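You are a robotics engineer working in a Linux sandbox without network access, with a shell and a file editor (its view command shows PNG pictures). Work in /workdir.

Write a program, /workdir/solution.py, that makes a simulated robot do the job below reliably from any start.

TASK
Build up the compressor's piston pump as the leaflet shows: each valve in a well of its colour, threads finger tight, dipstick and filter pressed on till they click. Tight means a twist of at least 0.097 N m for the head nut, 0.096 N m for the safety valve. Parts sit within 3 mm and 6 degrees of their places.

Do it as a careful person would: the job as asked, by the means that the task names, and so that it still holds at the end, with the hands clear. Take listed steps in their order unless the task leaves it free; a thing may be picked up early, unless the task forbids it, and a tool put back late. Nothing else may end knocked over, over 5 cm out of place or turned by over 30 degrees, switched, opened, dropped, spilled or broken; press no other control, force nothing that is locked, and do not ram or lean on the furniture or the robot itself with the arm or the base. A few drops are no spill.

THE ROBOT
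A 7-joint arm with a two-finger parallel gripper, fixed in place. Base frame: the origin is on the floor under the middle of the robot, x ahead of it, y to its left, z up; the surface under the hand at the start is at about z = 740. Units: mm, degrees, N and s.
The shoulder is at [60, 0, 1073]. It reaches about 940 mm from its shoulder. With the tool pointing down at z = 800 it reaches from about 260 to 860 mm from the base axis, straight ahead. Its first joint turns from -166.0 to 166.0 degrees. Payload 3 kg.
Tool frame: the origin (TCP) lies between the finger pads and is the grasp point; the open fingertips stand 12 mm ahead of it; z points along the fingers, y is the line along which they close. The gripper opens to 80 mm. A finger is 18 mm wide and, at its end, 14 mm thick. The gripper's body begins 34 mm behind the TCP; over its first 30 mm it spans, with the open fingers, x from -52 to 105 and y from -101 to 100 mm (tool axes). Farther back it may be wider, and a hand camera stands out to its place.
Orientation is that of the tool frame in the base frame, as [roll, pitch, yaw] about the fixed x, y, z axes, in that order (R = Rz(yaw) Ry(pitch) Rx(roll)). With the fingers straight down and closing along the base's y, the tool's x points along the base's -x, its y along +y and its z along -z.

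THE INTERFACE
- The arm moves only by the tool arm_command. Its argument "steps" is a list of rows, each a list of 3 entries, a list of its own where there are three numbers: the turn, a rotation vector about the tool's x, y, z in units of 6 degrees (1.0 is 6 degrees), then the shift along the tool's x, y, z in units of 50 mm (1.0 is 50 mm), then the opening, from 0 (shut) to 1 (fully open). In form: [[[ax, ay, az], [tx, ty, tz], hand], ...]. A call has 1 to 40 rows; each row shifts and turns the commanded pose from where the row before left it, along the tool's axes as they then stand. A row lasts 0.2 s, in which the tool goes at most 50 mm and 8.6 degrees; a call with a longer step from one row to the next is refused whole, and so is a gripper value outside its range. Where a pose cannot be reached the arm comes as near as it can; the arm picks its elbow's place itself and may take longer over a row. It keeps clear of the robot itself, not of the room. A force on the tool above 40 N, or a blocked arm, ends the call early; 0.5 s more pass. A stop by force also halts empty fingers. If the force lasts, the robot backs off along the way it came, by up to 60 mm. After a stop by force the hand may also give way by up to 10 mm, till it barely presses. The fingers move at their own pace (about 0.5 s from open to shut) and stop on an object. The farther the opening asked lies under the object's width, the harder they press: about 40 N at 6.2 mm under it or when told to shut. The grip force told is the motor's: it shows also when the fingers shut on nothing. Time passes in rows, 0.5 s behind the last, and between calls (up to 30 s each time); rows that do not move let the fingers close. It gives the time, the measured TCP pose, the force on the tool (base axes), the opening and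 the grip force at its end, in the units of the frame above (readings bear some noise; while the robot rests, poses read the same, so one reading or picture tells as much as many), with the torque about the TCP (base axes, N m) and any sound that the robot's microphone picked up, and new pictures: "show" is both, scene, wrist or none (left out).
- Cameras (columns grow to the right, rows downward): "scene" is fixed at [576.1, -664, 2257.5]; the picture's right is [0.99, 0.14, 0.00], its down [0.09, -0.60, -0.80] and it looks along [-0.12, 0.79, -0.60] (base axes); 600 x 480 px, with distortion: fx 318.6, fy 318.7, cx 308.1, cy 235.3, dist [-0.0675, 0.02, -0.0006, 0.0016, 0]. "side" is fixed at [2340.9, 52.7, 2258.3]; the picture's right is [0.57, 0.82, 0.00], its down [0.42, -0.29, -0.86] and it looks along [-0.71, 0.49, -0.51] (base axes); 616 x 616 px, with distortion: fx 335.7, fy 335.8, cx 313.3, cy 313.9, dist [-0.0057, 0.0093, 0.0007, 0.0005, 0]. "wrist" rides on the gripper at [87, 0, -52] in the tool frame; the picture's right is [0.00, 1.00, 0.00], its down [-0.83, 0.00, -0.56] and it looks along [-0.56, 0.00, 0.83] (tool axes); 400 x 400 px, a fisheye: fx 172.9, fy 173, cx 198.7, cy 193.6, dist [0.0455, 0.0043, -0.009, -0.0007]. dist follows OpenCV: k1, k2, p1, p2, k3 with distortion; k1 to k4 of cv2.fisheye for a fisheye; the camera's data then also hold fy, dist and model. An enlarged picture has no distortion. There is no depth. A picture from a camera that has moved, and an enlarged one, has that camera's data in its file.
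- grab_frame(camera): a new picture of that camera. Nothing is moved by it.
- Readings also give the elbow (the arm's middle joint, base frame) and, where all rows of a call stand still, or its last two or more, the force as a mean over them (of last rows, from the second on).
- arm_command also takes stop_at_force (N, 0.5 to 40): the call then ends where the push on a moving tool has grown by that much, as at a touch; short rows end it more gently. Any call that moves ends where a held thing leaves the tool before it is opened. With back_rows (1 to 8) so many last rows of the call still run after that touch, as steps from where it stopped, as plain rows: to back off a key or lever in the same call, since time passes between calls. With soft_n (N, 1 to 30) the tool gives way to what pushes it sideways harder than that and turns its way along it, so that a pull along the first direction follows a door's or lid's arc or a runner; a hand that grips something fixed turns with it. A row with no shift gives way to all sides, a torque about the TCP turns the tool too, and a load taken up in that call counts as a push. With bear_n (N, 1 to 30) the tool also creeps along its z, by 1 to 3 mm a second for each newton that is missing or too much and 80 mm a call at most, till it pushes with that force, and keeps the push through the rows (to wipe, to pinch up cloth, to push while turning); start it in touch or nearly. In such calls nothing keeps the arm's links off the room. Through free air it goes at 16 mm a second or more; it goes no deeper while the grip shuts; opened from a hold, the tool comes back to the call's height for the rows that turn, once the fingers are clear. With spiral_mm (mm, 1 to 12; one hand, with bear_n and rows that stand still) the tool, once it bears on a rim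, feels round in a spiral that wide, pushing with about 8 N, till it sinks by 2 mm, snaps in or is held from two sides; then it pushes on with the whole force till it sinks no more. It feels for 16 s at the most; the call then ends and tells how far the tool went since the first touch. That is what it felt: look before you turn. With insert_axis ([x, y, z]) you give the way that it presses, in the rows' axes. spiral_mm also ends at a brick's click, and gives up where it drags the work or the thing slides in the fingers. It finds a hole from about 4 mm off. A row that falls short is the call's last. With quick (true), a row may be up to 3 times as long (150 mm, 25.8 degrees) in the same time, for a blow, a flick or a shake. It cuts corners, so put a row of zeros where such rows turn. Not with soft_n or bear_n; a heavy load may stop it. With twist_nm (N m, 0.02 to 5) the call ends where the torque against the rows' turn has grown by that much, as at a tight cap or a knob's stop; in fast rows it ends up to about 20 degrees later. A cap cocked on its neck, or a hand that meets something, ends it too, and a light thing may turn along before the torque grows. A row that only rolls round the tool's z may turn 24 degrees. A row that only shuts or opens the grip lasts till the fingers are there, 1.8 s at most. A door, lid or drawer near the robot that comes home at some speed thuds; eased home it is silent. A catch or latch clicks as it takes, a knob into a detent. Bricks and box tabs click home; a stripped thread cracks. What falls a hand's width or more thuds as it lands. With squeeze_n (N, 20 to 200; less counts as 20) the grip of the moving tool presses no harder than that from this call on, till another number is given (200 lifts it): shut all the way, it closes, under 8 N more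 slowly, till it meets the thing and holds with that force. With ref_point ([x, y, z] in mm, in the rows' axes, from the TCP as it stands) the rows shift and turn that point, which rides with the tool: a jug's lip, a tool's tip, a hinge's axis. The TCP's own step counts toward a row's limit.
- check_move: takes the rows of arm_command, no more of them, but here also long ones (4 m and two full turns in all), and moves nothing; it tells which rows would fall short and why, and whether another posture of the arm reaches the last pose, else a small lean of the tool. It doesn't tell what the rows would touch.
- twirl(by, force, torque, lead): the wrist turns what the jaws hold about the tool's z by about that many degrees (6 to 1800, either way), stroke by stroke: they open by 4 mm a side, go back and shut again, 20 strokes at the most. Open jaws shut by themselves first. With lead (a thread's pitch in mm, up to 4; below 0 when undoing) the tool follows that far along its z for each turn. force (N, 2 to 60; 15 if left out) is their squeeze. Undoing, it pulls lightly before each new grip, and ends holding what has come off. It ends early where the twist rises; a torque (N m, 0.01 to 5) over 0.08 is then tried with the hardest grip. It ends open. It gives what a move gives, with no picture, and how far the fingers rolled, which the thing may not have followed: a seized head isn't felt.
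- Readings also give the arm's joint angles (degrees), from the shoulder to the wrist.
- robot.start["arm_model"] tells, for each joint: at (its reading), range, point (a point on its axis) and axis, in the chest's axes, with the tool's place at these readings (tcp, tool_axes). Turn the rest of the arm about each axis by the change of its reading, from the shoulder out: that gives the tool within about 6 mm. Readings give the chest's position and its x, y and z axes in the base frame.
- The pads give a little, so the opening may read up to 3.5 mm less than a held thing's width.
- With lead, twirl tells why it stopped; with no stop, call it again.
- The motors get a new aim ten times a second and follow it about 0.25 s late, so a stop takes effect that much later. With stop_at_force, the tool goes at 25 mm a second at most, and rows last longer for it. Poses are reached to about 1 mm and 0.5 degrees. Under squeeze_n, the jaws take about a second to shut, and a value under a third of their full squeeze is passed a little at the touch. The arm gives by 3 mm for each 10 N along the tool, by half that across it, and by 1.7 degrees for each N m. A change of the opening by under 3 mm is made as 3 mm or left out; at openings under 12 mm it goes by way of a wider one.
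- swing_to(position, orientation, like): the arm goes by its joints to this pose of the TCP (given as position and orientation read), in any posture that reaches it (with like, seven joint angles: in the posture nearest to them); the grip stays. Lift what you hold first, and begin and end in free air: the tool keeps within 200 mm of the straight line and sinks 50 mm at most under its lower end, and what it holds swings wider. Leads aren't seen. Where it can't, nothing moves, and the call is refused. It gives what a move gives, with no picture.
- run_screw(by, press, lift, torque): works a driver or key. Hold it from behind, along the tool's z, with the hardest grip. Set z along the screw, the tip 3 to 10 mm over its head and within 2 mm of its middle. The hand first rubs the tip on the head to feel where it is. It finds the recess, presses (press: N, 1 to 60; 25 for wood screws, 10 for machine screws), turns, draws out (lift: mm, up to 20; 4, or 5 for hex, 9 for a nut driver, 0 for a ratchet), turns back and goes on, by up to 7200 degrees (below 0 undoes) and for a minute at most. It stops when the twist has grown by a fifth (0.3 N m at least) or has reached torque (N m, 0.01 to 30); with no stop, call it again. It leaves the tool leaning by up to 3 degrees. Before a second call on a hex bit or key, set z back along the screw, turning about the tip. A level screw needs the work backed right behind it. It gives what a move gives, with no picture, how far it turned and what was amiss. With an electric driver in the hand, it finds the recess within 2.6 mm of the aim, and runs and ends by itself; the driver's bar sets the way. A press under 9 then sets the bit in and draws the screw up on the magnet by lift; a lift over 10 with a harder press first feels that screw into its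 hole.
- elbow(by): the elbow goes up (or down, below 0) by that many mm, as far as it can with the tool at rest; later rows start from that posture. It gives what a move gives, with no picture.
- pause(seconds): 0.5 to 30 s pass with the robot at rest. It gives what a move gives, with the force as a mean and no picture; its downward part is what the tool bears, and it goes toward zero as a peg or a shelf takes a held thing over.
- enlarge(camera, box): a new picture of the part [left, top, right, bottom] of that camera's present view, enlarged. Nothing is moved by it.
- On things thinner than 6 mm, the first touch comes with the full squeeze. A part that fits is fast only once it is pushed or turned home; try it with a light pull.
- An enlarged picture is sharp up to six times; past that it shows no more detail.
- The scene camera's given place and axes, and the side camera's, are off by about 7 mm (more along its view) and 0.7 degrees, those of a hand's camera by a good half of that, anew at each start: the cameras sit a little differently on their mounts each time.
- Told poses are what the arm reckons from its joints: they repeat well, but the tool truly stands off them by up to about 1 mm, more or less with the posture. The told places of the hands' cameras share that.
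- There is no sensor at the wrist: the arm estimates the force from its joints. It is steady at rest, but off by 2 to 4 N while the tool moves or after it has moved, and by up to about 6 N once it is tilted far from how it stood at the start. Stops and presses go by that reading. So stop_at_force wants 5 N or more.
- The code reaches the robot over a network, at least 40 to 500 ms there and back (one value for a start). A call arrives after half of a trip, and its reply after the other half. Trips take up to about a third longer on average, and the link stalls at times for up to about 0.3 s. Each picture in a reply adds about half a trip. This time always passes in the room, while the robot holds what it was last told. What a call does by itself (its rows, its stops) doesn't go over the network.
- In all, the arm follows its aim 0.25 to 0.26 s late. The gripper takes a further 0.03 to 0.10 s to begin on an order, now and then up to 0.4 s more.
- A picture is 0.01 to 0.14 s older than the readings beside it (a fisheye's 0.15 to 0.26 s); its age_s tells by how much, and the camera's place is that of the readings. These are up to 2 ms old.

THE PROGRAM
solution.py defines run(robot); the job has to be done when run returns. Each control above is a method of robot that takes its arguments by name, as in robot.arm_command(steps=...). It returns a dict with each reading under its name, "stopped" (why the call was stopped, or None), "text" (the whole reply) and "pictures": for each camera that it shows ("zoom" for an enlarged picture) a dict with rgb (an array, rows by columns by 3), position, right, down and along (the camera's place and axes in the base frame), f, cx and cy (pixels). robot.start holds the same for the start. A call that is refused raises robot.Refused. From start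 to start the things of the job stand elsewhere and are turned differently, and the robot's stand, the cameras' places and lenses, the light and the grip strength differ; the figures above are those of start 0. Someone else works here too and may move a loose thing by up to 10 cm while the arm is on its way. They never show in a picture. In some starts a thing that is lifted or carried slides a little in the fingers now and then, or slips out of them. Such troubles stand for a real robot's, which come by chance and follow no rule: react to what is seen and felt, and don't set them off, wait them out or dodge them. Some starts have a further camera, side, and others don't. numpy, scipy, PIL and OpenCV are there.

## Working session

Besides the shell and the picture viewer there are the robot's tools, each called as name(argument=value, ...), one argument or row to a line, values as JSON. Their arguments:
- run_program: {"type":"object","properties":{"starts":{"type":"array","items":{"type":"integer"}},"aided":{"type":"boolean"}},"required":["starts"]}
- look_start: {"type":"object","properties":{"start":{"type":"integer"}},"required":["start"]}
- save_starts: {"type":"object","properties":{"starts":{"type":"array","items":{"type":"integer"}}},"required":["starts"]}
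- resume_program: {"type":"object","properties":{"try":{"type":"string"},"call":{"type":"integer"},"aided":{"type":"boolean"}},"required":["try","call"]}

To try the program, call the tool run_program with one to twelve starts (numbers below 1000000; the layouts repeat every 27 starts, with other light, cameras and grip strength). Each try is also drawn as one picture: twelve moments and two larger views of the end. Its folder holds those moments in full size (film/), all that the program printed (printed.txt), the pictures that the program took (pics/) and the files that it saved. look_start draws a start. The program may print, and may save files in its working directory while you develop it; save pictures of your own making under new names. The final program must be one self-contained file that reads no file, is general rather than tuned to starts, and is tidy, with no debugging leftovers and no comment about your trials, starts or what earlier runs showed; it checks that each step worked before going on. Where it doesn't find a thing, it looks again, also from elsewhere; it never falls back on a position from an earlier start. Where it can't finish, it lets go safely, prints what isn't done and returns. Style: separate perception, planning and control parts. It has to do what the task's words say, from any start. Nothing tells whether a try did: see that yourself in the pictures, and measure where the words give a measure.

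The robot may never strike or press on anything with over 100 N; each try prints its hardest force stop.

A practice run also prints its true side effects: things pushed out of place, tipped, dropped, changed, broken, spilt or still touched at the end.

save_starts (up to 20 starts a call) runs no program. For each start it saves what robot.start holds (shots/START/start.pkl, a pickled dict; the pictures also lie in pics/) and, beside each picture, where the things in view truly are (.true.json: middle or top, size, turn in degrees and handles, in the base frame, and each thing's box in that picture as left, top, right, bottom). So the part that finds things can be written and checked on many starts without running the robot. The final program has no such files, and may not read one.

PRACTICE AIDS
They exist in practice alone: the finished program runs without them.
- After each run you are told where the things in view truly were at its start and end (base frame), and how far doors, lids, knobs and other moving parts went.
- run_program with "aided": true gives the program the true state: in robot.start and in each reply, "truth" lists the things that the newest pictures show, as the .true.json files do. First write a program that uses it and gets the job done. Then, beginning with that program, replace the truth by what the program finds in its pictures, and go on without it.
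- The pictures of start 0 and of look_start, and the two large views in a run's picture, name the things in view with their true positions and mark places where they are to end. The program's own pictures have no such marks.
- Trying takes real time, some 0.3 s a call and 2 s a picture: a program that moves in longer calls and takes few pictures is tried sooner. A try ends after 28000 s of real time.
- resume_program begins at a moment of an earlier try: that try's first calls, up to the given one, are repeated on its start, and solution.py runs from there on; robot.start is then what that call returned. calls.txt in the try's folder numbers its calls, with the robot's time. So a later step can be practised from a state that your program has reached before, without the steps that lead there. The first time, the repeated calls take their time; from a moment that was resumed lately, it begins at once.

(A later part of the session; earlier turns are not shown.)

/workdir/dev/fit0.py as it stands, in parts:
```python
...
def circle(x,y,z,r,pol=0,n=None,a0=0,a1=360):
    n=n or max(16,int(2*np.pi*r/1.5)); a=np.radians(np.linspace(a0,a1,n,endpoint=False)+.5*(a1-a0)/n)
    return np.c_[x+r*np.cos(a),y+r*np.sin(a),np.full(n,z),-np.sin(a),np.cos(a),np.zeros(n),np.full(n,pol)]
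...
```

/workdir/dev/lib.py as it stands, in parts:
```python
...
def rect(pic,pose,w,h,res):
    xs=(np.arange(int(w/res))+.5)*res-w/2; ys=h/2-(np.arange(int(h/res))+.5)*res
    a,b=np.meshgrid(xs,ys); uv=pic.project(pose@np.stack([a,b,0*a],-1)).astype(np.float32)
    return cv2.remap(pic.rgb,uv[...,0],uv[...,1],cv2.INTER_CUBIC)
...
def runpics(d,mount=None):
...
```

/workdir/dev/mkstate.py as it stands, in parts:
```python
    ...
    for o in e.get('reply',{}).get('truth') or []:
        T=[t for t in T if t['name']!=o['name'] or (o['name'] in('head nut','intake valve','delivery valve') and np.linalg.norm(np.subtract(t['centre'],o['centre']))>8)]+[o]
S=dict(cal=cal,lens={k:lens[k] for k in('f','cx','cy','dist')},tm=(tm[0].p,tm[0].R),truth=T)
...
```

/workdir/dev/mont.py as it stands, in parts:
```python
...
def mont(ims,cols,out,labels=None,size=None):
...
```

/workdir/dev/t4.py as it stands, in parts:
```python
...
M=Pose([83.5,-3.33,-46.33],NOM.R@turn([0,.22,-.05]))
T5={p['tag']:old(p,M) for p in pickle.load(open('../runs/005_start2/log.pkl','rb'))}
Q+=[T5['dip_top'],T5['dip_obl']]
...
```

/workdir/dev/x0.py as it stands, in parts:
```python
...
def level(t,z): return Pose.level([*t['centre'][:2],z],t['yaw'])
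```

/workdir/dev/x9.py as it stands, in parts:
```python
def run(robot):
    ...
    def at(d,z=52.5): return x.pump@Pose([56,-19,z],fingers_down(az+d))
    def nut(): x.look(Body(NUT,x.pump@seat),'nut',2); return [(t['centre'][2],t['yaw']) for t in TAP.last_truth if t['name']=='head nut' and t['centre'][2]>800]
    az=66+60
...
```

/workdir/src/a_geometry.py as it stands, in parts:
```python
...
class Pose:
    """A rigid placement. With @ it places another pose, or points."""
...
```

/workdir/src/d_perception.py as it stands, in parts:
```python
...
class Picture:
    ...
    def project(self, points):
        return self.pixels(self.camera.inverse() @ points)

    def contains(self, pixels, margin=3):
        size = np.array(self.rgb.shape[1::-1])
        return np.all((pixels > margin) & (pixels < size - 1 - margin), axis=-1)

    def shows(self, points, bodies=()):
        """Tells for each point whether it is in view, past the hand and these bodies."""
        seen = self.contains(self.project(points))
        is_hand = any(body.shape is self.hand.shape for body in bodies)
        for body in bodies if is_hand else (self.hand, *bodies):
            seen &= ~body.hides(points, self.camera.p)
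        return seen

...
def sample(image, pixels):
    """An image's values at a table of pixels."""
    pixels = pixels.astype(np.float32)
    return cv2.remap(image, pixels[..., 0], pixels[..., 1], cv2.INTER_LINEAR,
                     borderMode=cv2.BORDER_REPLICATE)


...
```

View /workdir/view/a.png

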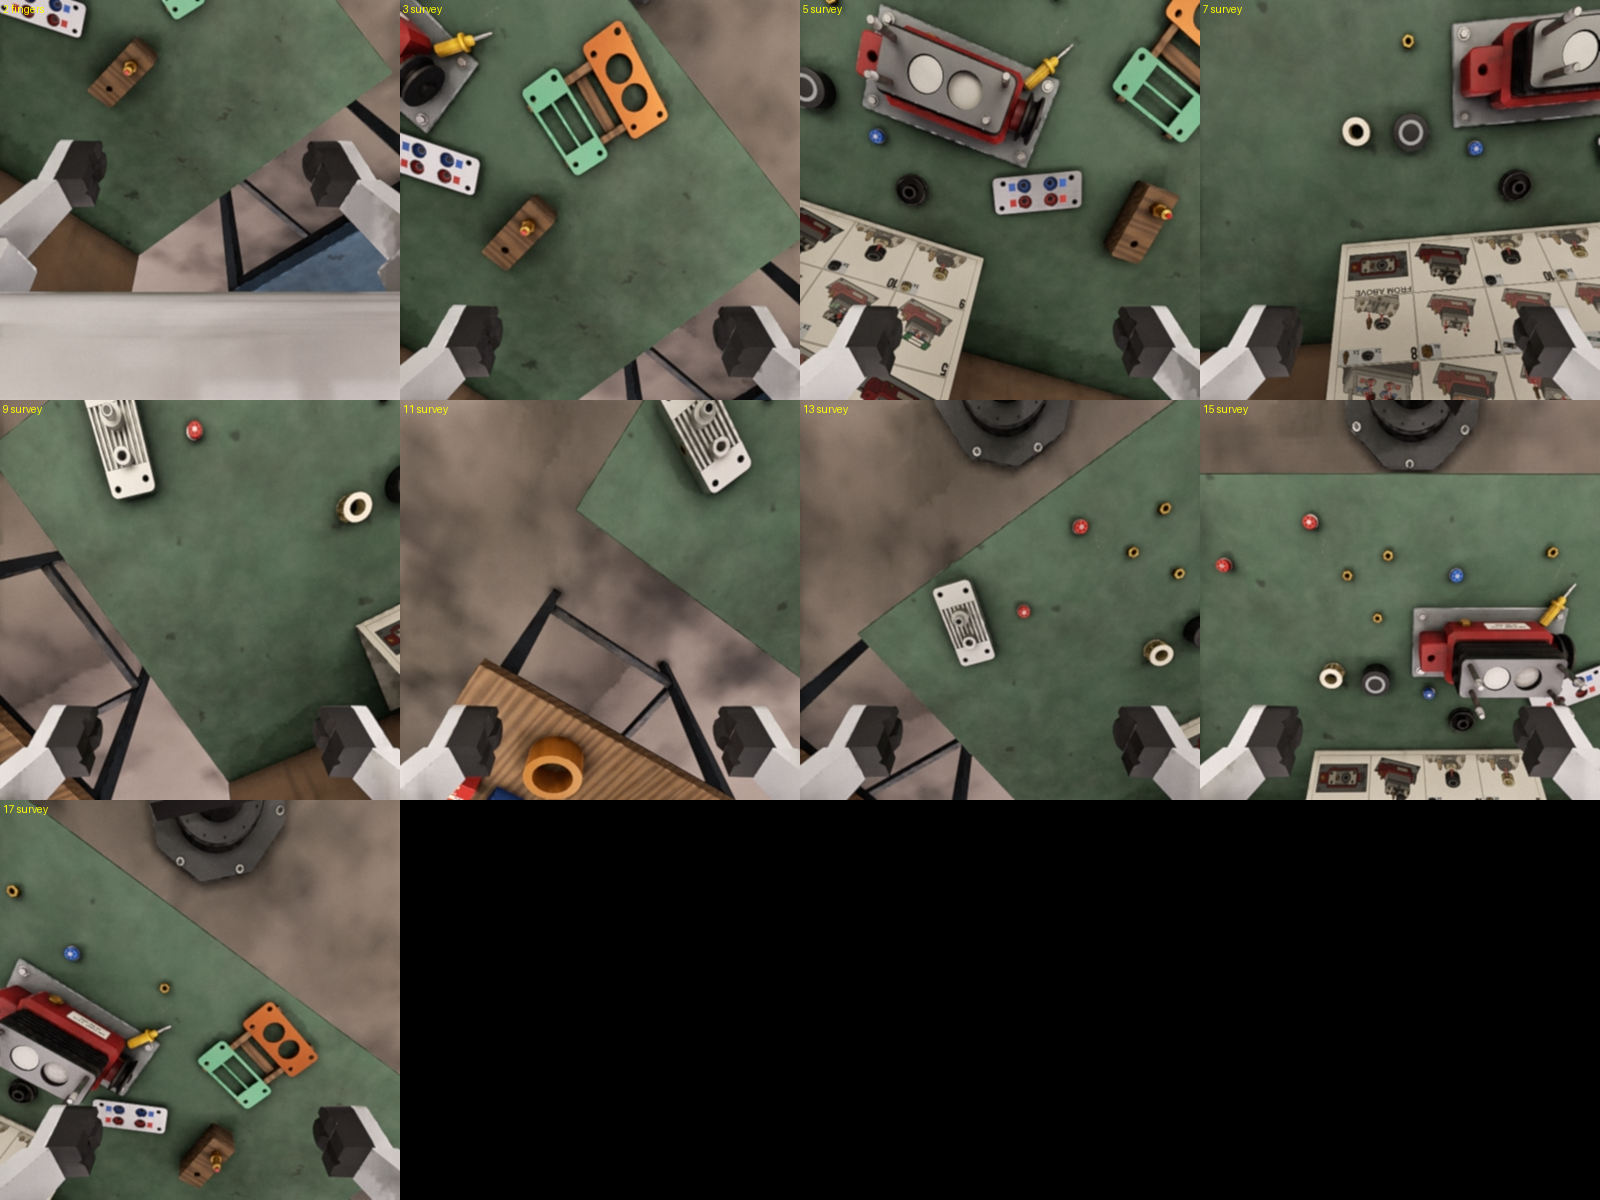

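```bash
cd /workdir/dev && cat > mos.py <<'EOF'
from lib import *
def mosaic(P,res=1.5,z=745):
    xs=np.arange(-300,1100,res); ys=np.arange(1100,-450,-res)
    a,b=np.meshgrid(xs,ys); pts=np.stack([a,b,0*a+z],-1)
    best=np.full(a.shape,1e9); out=np.zeros(a.shape+(3,),np.uint8)
    for p in P:
        uv=p.project(pts); ok=p.contains(uv)&(uv[...,1]<p.rgb.shape[0]*.75)
        d=np.linalg.norm(pts[...,:2]-p.camera.p[:2],axis=-1); ok&=d<best
        im=sample(p.rgb,uv); out[ok]=im[ok]; best[ok]=d[ok]
    return out
if __name__=='__main__':
    ims=[];L=[]
    for s in sys.argv[1:]:
        P,log=runpics(f'/workdir/runs/026_start{s}'); P=[p for p in P if 'survey' in p.tags]
        ims.append(mosaic(P)[:933,:933]); L.append(s)
    mont(ims,3,'/workdir/view/a.png',L,size=660)
EOF
python mos.py 10 11 12 13 14 15; cp ../view/a.png ../view/b.png; python mos.py 16 17 18 19 20 9
```

```text
(no output)
```

View /workdir/view/b.png

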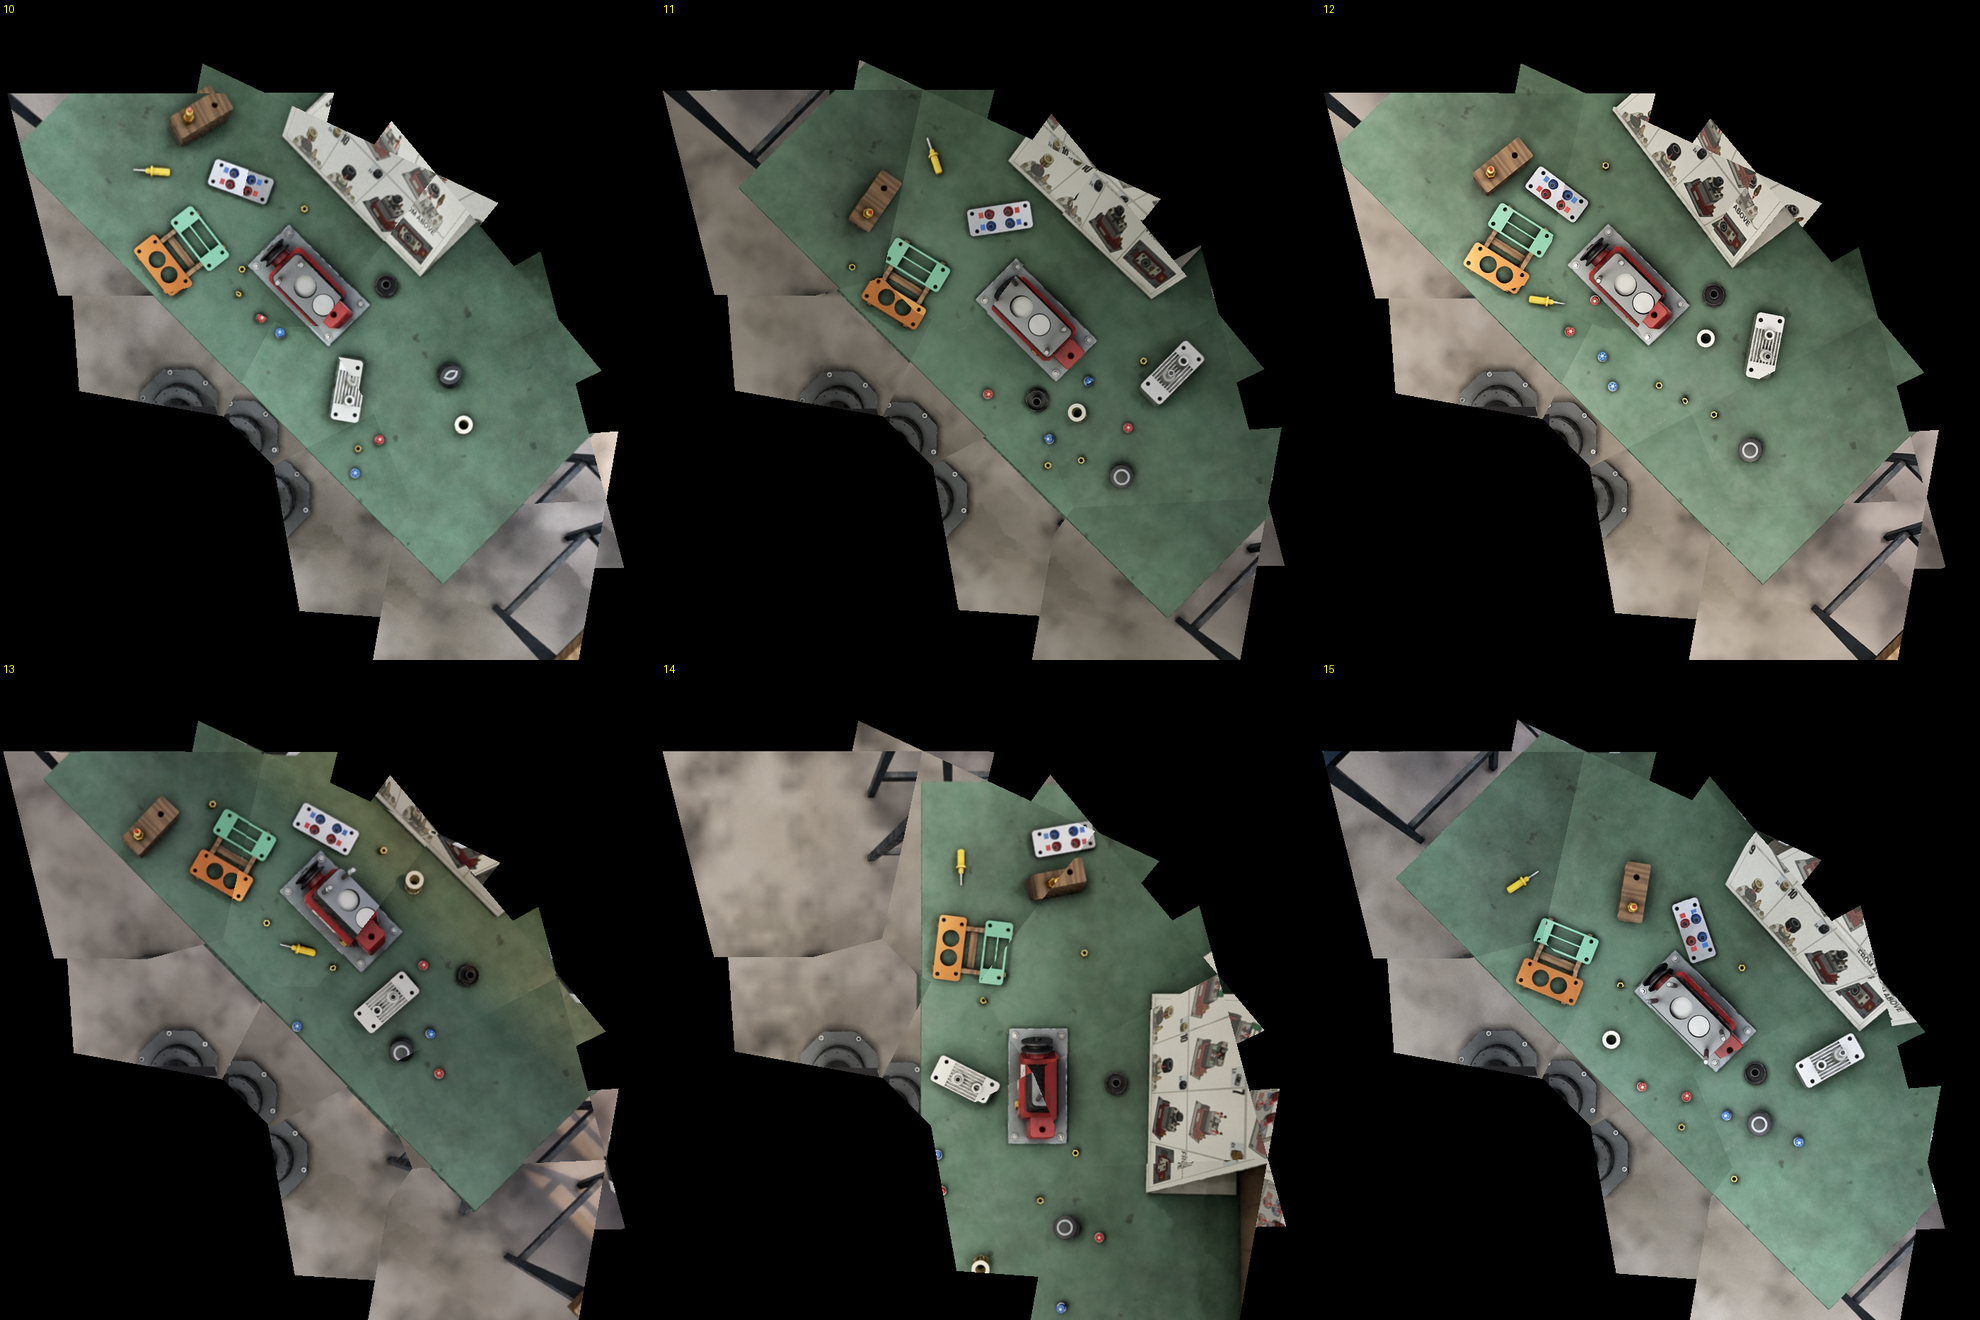

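View /workdir/view/a.png

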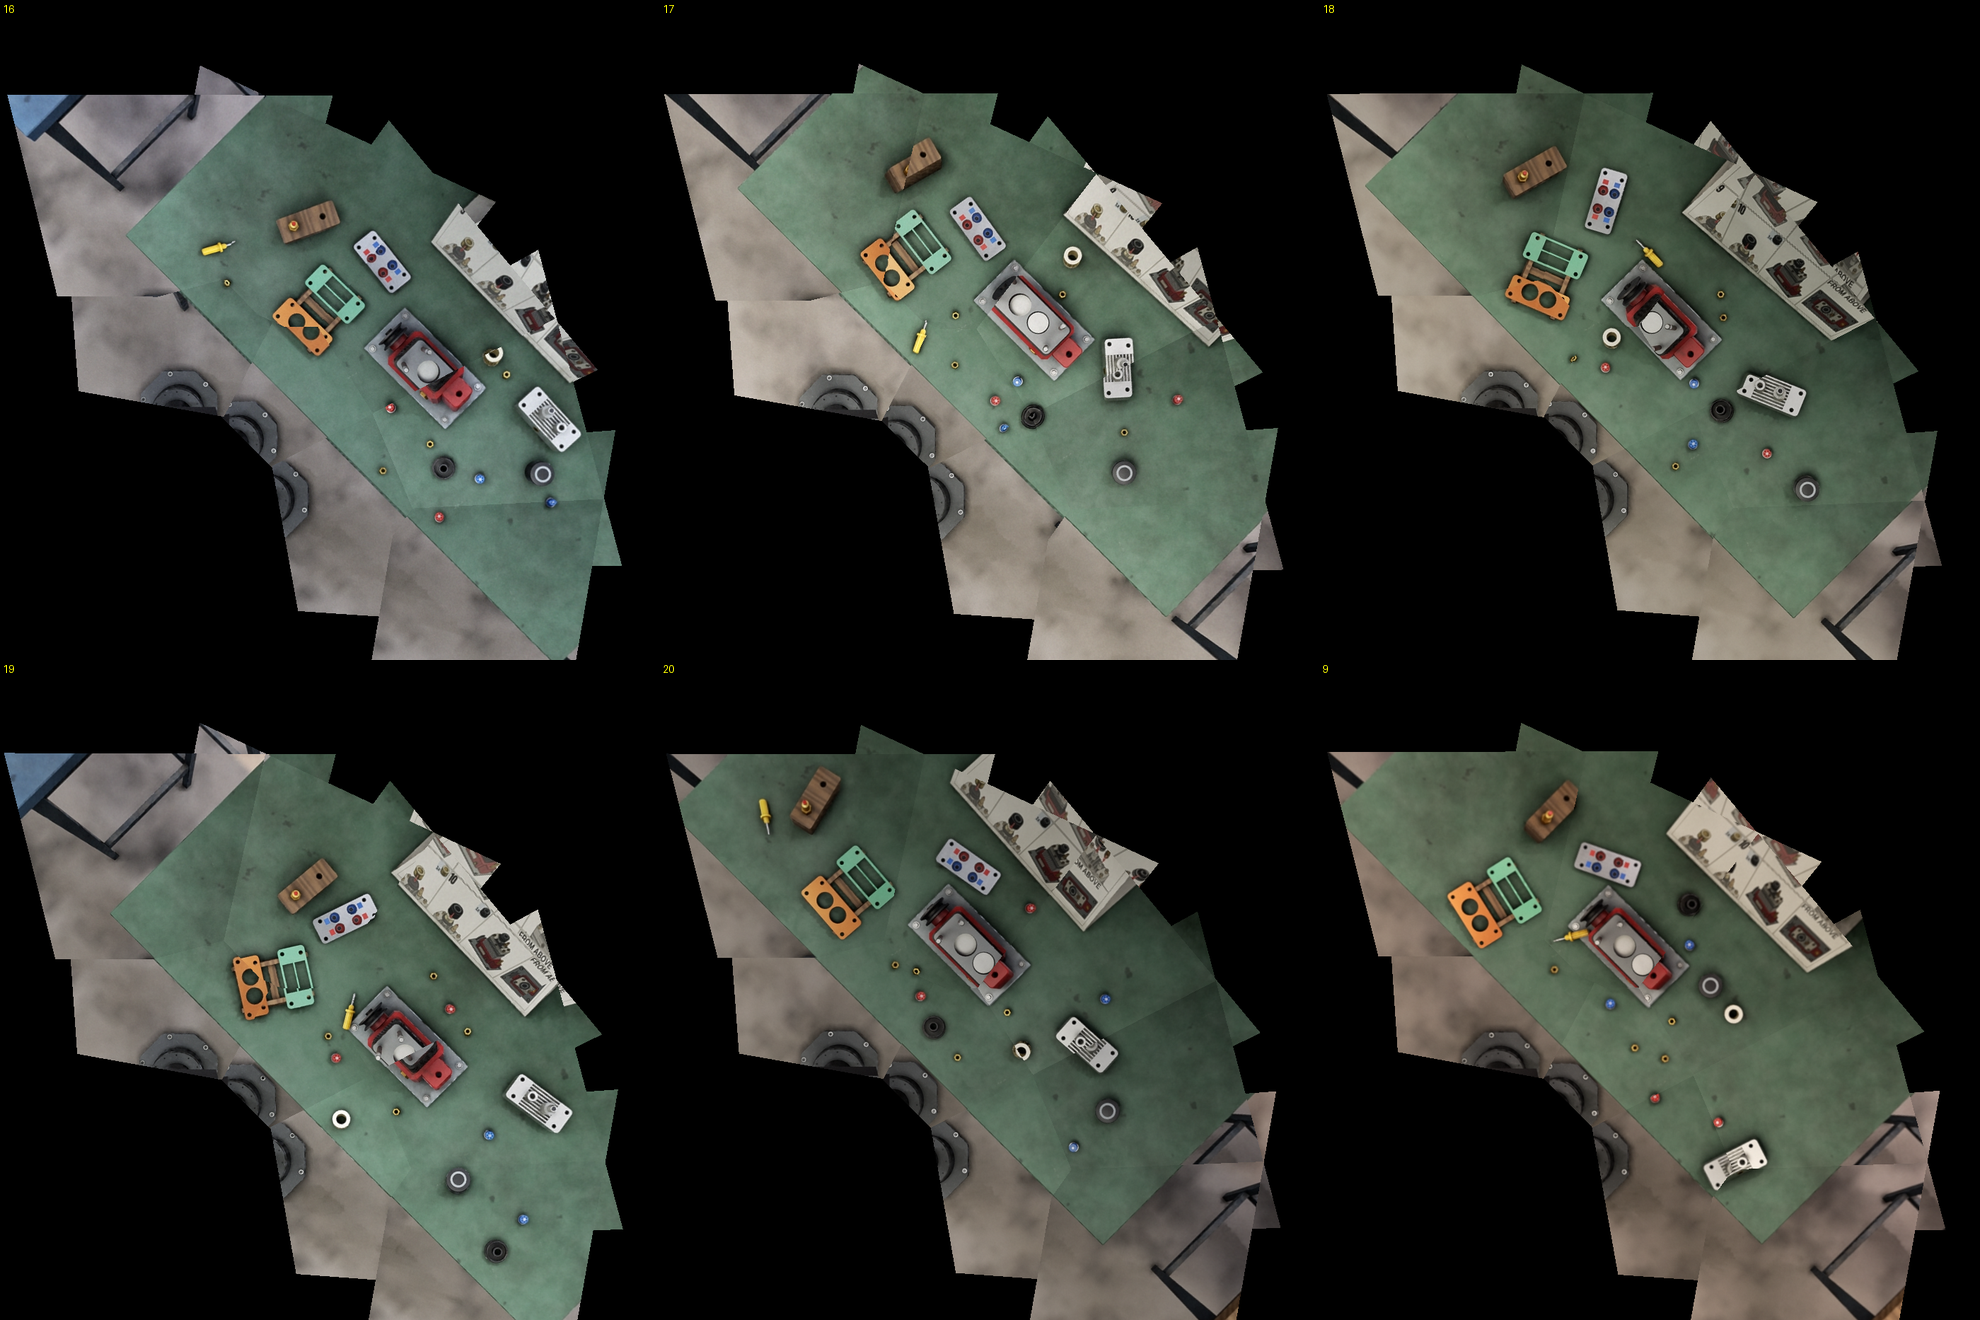

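```bash
cd /workdir/dev && cat > tr.py <<'EOF'
from lib import *
import json
def truths(log):
    T=[]
    for e in log:
        for o in e.get('reply',{}).get('truth') or []:
            T=[t for t in T if t['name']!=o['name'] or (o['name'] in('head nut','intake valve','delivery valve') and np.linalg.norm(np.subtract(t['centre'],o['centre']))>8)]+[o]
    return T
def layout(s):
    d=f'/workdir/runs/009_start{s}' if s<9 else f'/workdir/runs/026_start{s}'
    return truths(pickle.load(open(d+'/log.pkl','rb')))
if __name__=='__main__':
    T=layout(9)
    seen=set()
    for t in T:
        if t['name'] not in seen: print({k:v for k,v in t.items() if k not in('box','boxes')}); seen.add(t['name'])
    for s in range(21): 
        T=layout(s); print(s,len(T),[ (np.round(t['centre']).tolist(),t['yaw']) for t in T if 'leaf' in t['name']],[ (np.round(t['centre']).tolist(),t['yaw']) for t in T if 'pump' in t['name'] and 'dip' not in t['name']])
EOF
python tr.py; ls ../runs/026_start9; cat ../runs/026_start9/calls.txt | head -5
```

```text
{'name': 'drilled block', 'centre': [186.0, 771.0, 760.0], 'size': [48.0, 116.0, 40.0], 'yaw': -44.0, 'tilt': 0, 'foot_top_z': [740.0, 780.0]}
{'name': 'leaflet', 'centre': [651.0, 655.0, 873.0], 'size': [420.0, 193.0, 265.0], 'yaw': -45.0, 'tilt': 0, 'foot_top_z': [740.0, 1005.0]}
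{'name': 'head nut', 'centre': [430.0, 258.0, 745.0], 'size': [15.0, 13.0, 10.0], 'yaw': 139.0, 'tilt': 0, 'foot_top_z': [740.0, 750.0]}
{'name': 'copper gasket', 'centre': [28.0, 562.0, 755.0], 'size': [132.0, 56.0, 2.0], 'yaw': -58.0, 'tilt': 0, 'foot_top_z': [754.0, 755.0]}
{'name': 'valve plate', 'centre': [309.0, 667.0, 745.0], 'size': [132.0, 56.0, 10.0], 'yaw': 161.0, 'tilt': 0, 'foot_top_z': [740.0, 750.0]}
{'name': 'delivery valve', 'centre': [546.0, 121.0, 747.0], 'size': [20.0, 20.0, 15.0], 'yaw': 167.0, 'tilt': 0, 'foot_top_z': [740.0, 755.0]}
{'name': 'intake valve', 'centre': [484.0, 495.0, 747.0], 'size': [20.0, 20.0, 15.0], 'yaw': 33.0, 'tilt': 0, 'foot_top_z': [740.0, 755.0]}
{'name': 'head gasket', 'centre': [109.0, 613.0, 755.0], 'size': [132.0, 56.0, 2.0], 'yaw': -58.0, 'tilt': 0, 'foot_top_z': [754.0, 755.0]}
{'name': 'cylinder head', 'centre': [579.0, 35.0, 767.0], 'size': [132.0, 56.0, 54.0], 'yaw': 27.0, 'tilt': 0, 'foot_top_z': [740.0, 794.0]}
{'name': 'pleated element', 'centre': [575.0, 352.0, 751.0], 'size': [36.0, 36.0, 22.0], 'yaw': -44.0, 'tilt': 0, 'foot_top_z': [740.0, 762.0]}
{'name': 'pump dipstick', 'centre': [234.0, 516.0, 753.0], 'size': [20.0, 20.0, 76.0], 'yaw': -75.0, 'tilt': 90, 'foot_top_z': [739.0, 767.0]}
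{'name': 'safety valve', 'centre': [165.0, 749.0, 793.0], 'size': [20.0, 17.0, 44.0], 'yaw': -44.0, 'tilt': 0, 'foot_top_z': [771.0, 815.0]}
{'name': 'filter base', 'centre': [483.0, 584.0, 749.0], 'size': [50.0, 50.0, 18.0], 'yaw': -125.0, 'tilt': 0, 'foot_top_z': [740.0, 758.0]}
{'name': 'filter cover', 'centre': [528.0, 410.0, 754.0], 'size': [50.0, 50.0, 28.0], 'yaw': -4.0, 'tilt': 0, 'foot_top_z': [740.0, 768.0]}
{'name': 'gasket rest', 'centre': [69.0, 588.0, 747.0], 'size': [98.0, 160.0, 14.0], 'yaw': -58.0, 'tilt': 0, 'foot_top_z': [740.0, 754.0]}
0 20 [([682.0, 608.0, 873.0], -47.0)] []
1 20 [([698.0, 561.0, 873.0], -46.0)] []
2 19 [] []
3 16 [] []
4 19 [] []
5 19 [] []
6 17 [] []
7 16 [] []
8 20 [([442.0, 737.0, 873.0], -42.0)] []
9 20 [([651.0, 655.0, 873.0], -45.0)] []
10 20 [([512.0, 730.0, 873.0], -46.0)] []
11 20 [([655.0, 685.0, 873.0], -44.0)] []
12 16 [] []
13 20 [([673.0, 771.0, 873.0], -44.0)] []
14 20 [([833.0, 182.0, 873.0], -91.0)] []
15 20 [([771.0, 531.0, 873.0], -48.0)] []
16 16 [] []
17 17 [] []
18 16 [] []
19 17 [] []
20 16 [] []
calls.txt
film
film.png
log.pkl
pics
printed.txt
solution.py
1 3.1 s swing_to
2 3.3 s enlarge
3 3.8 s enlarge
4 6.3 s swing_to
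5 6.5 s enlarge
```

```bash
cd /workdir/dev && cat > sheet.py <<'EOF'
from tr import *
S=[9,10,11,13,14,15,16,17,19,20]
rows={n:[] for n in ['head nut','intake valve','delivery valve','pleated element','filter base','filter cover','safety valve','pump dipstick','valve plate','cylinder head']}
for s in S:
    P,log=runpics(f'/workdir/runs/026_start{s}'); P=[p for p in P if 'survey' in p.tags]; T=truths(log)
    for n in rows:
        t=[t for t in T if t['name']==n]
        if not t: rows[n].append(np.zeros((160,160,3),np.uint8)); continue
        t=t[0]; c=np.array([*t['centre'][:2],t['foot_top_z'][1] if n not in('cylinder head','pump dipstick') else 766 if n[0]=='c' else 755])
        ok=[p for p in P if p.shows(c[None])[0]] or P
        p=min(ok,key=lambda p:np.linalg.norm(p.camera.p[:2]-c[:2])); w=160 if n in('valve plate','cylinder head') else 120 if 'dip' in n else 80 
        rows[n].append(cv2.resize(rect(p,Pose.level(c,t['yaw']),w,w,w/160),(160,160)))
cv2.imwrite('/workdir/view/a.png',np.vstack([np.hstack(r) for r in rows.values()])[...,::-1]); print(P[0].rgb.shape,P[0].focal)
EOF
python sheet.py
```

```text
(400, 400, 3) 269.9
```

View /workdir/view/a.png

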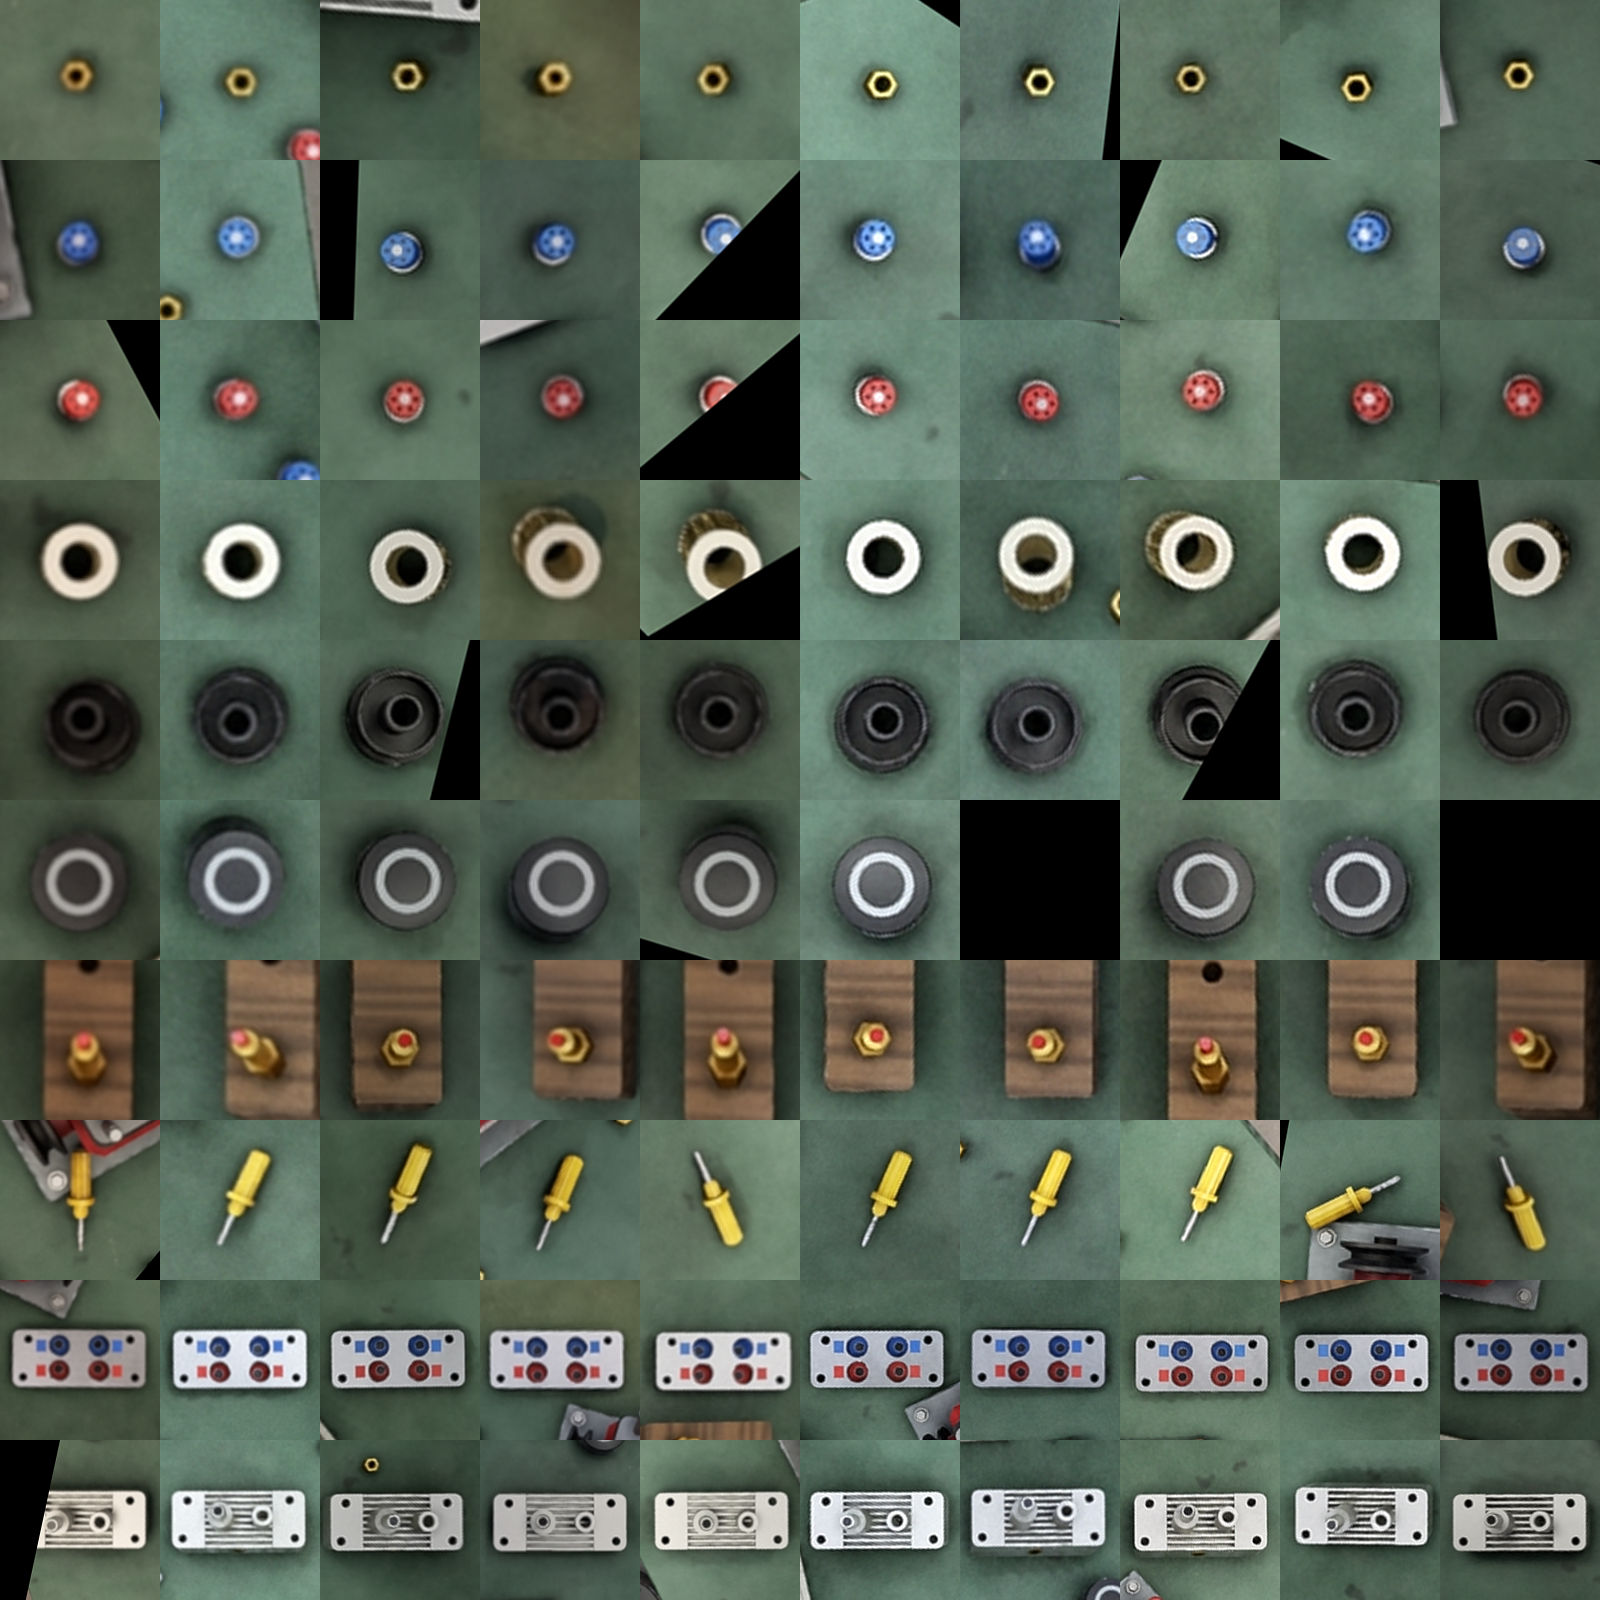

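```bash
cd /workdir/dev && cat > col.py <<'EOF'
from tr import *
def ringp(r,z,n=16): a=np.linspace(0,6.283,n,endpoint=False); return np.c_[r*np.cos(a),r*np.sin(a),0*a+z]
def pts(xs,ys,z): return np.array([[x,y,z] for x in xs for y in ys],float)
PR={'head nut':{'brass':ringp(5.5,10)},'intake valve':{'blue':ringp(5.5,13.5)},'delivery valve':{'red':ringp(5.5,13.5)},'pleated element':{'white':ringp(14,22)},
'filter base':{'black':ringp(15,6)},'filter cover':{'covgrey':np.vstack([ringp(20,28),ringp(5,28)]),'covring':ringp(14,28)},'drilled block':{'wood':pts((-12,0,12),(-5,5,15),40)},
'copper gasket':{'copper':pts((-44,44),(-8,0,8),1.5)},'head gasket':{'mint':pts((-44,44),(-8,0,8),1.5)},'valve plate':{'plate':pts((-55,0,55),(-4,0,4),10)},'cylinder head':{'head':pts((-50,50),(-6,0,6),26)}}
F={}
def feat(c): l=np.log(np.asarray(c,float)+8); return np.array([l[0]-l[1],l[2]-l[1],l.mean()])
for s in range(9,21):
    P,log=runpics(f'/workdir/runs/026_start{s}'); P=[p for p in P if 'survey' in p.tags]; T=truths(log); B=[]
    for p in P:
        c=p.smooth.reshape(-1,3); g=c[(c[:,1]>c[:,0]*1.08)&(c[:,1]>c[:,2]*1.02)]; b=np.median(g,0); B.append(b)
        l=np.log(g[::50]+8); F.setdefault('benchpx',[]).extend(np.c_[l[:,0]-l[:,1],l[:,2]-l[:,1],l.mean(1)]-feat(b))
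        for t in T:
            for k,q in PR.get(t['name'],{}).items():
                w=Pose.level([*t['centre'][:2],t['foot_top_z'][0]],t['yaw'])@q
                if p.shows(w).all() and np.linalg.norm(p.camera.p[:2]-w[0,:2])<200:
                    best=np.median(sample(p.smooth,p.project(w)[None])[0],0); F.setdefault(k,[]).append(feat(best)-feat(b))
    print(s,np.round(np.mean(B,0)),np.array(B)[:,1].round(),np.ptp([feat(b) for b in B],axis=0))
for k,v in F.items(): print(k,len(v),*np.percentile(v,[8,50,92],axis=0).T)
EOF
python col.py
```

```text
9 [81. 96. 76.] [ 95.  83.  87. 101. 100.  94. 106. 100.] [0.02 0.03 0.24]
10 [ 93. 120. 103.] [115.  99. 110. 124. 135. 121. 131. 122.] [0.02 0.03 0.3 ]
11 [72. 91. 74.] [ 77.  89.  85.  93.  95. 103.  98.  90.] [0.02 0.02 0.27]
12 [106. 128. 105.] [122. 112. 114. 129. 140. 134. 144. 131.] [0.02 0.03 0.25]
13 [78. 97. 81.] [ 92.  99.  90.  91. 105.  99.  95. 101.] [0.05 0.07 0.15]
14 [ 86. 107.  88.] [121. 108.  99.  96.  91. 113. 114. 114.] [0.02 0.02 0.26]
15 [ 93. 119. 104.] [100. 108. 106. 129. 143. 126. 124. 118.] [0.01 0.03 0.34]
16 [ 85. 109.  98.] [113.  99.  93. 121. 112. 115. 114. 105.] [0.03 0.03 0.26]
17 [ 98. 122. 102.] [116. 105. 118. 116. 129. 126. 128. 137.] [0.01 0.02 0.25]
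18 [79. 97. 78.] [ 95.  82.  82.  94. 103. 105. 108. 109.] [0.03 0.03 0.27]
19 [ 89. 112.  95.] [ 99. 105. 101. 113. 124. 131. 112. 111.] [0.02 0.03 0.26]
20 [68. 85. 70.] [80. 75. 78. 77. 88. 96. 91. 92.] [0.01 0.03 0.23]
benchpx 152634 [-0.04 -0.    0.04] [-0.03  0.    0.03] [-0.37  0.    0.2 ]
wood 4 [0.41 0.43 0.45] [-0.08 -0.07 -0.04] [-0.04  0.05  0.09]
copper 14 [0.48 0.64 0.69] [-0.42 -0.4  -0.36] [0.16 0.24 0.5 ]
mint 18 [-0.21 -0.13 -0.11] [-0.02  0.01  0.04] [0.49 0.57 0.65]
plate 13 [0.2  0.21 0.22] [0.17 0.2  0.22] [0.65 0.72 0.79]
blue 38 [-0.22 -0.14 -0.08] [0.44 0.52 0.66] [0.1  0.18 0.32]
black 21 [0.2  0.22 0.26] [0.11 0.13 0.16] [-1.06 -0.88 -0.49]
brass 73 [0.08 0.26 0.33] [-0.34 -0.25 -0.09] [-0.36  0.01  0.34]
white 12 [0.2  0.22 0.23] [0.1  0.12 0.13] [0.63 0.76 0.91]
covgrey 13 [0.18 0.19 0.21] [0.14 0.18 0.19] [-0.34 -0.26 -0.12]
covring 13 [0.18 0.19 0.2 ] [0.15 0.16 0.19] [0.09 0.36 0.62]
red 39 [0.78 0.93 1.07] [0.09 0.11 0.13] [-0.04  0.06  0.18]
head 13 [0.19 0.21 0.22] [0.14 0.15 0.17] [0.68 0.75 0.84]
```

```bash
cd /workdir/dev && cat > lf.py <<'EOF'
from tr import *
ims=[]
for s,ks in ((14,(3,4,5)),(10,(1,2,6))):
    P,log=runpics(f'/workdir/runs/026_start{s}'); P=[p for p in P if 'survey' in p.tags]; T=truths(log)
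    t=[t for t in T if t['name']=='leaflet'][0]; L=Pose.level([*t['centre'][:2],740],t['yaw'])
    for k in ks:
        p=P[k]; im=cv2.resize(p.rgb,None,fx=1.5,fy=1.5)
        for x in (-210,210):
            for (y,z,c) in [(-96.5+u*140,u*265,(255,0,255)) for u in np.linspace(0,1,8)]+[(-96.5+u*193,0,(0,255,255)) for u in np.linspace(0,1,8)]:
                u,v=p.project(L@np.array([x,y,z]))*1.5; cv2.circle(im,(int(u),int(v)),2,c,-1)
        ims.append(im)
mont(ims,3,'/workdir/view/a.png',size=560)
EOF
python lf.py
```

```text
(no output)
```

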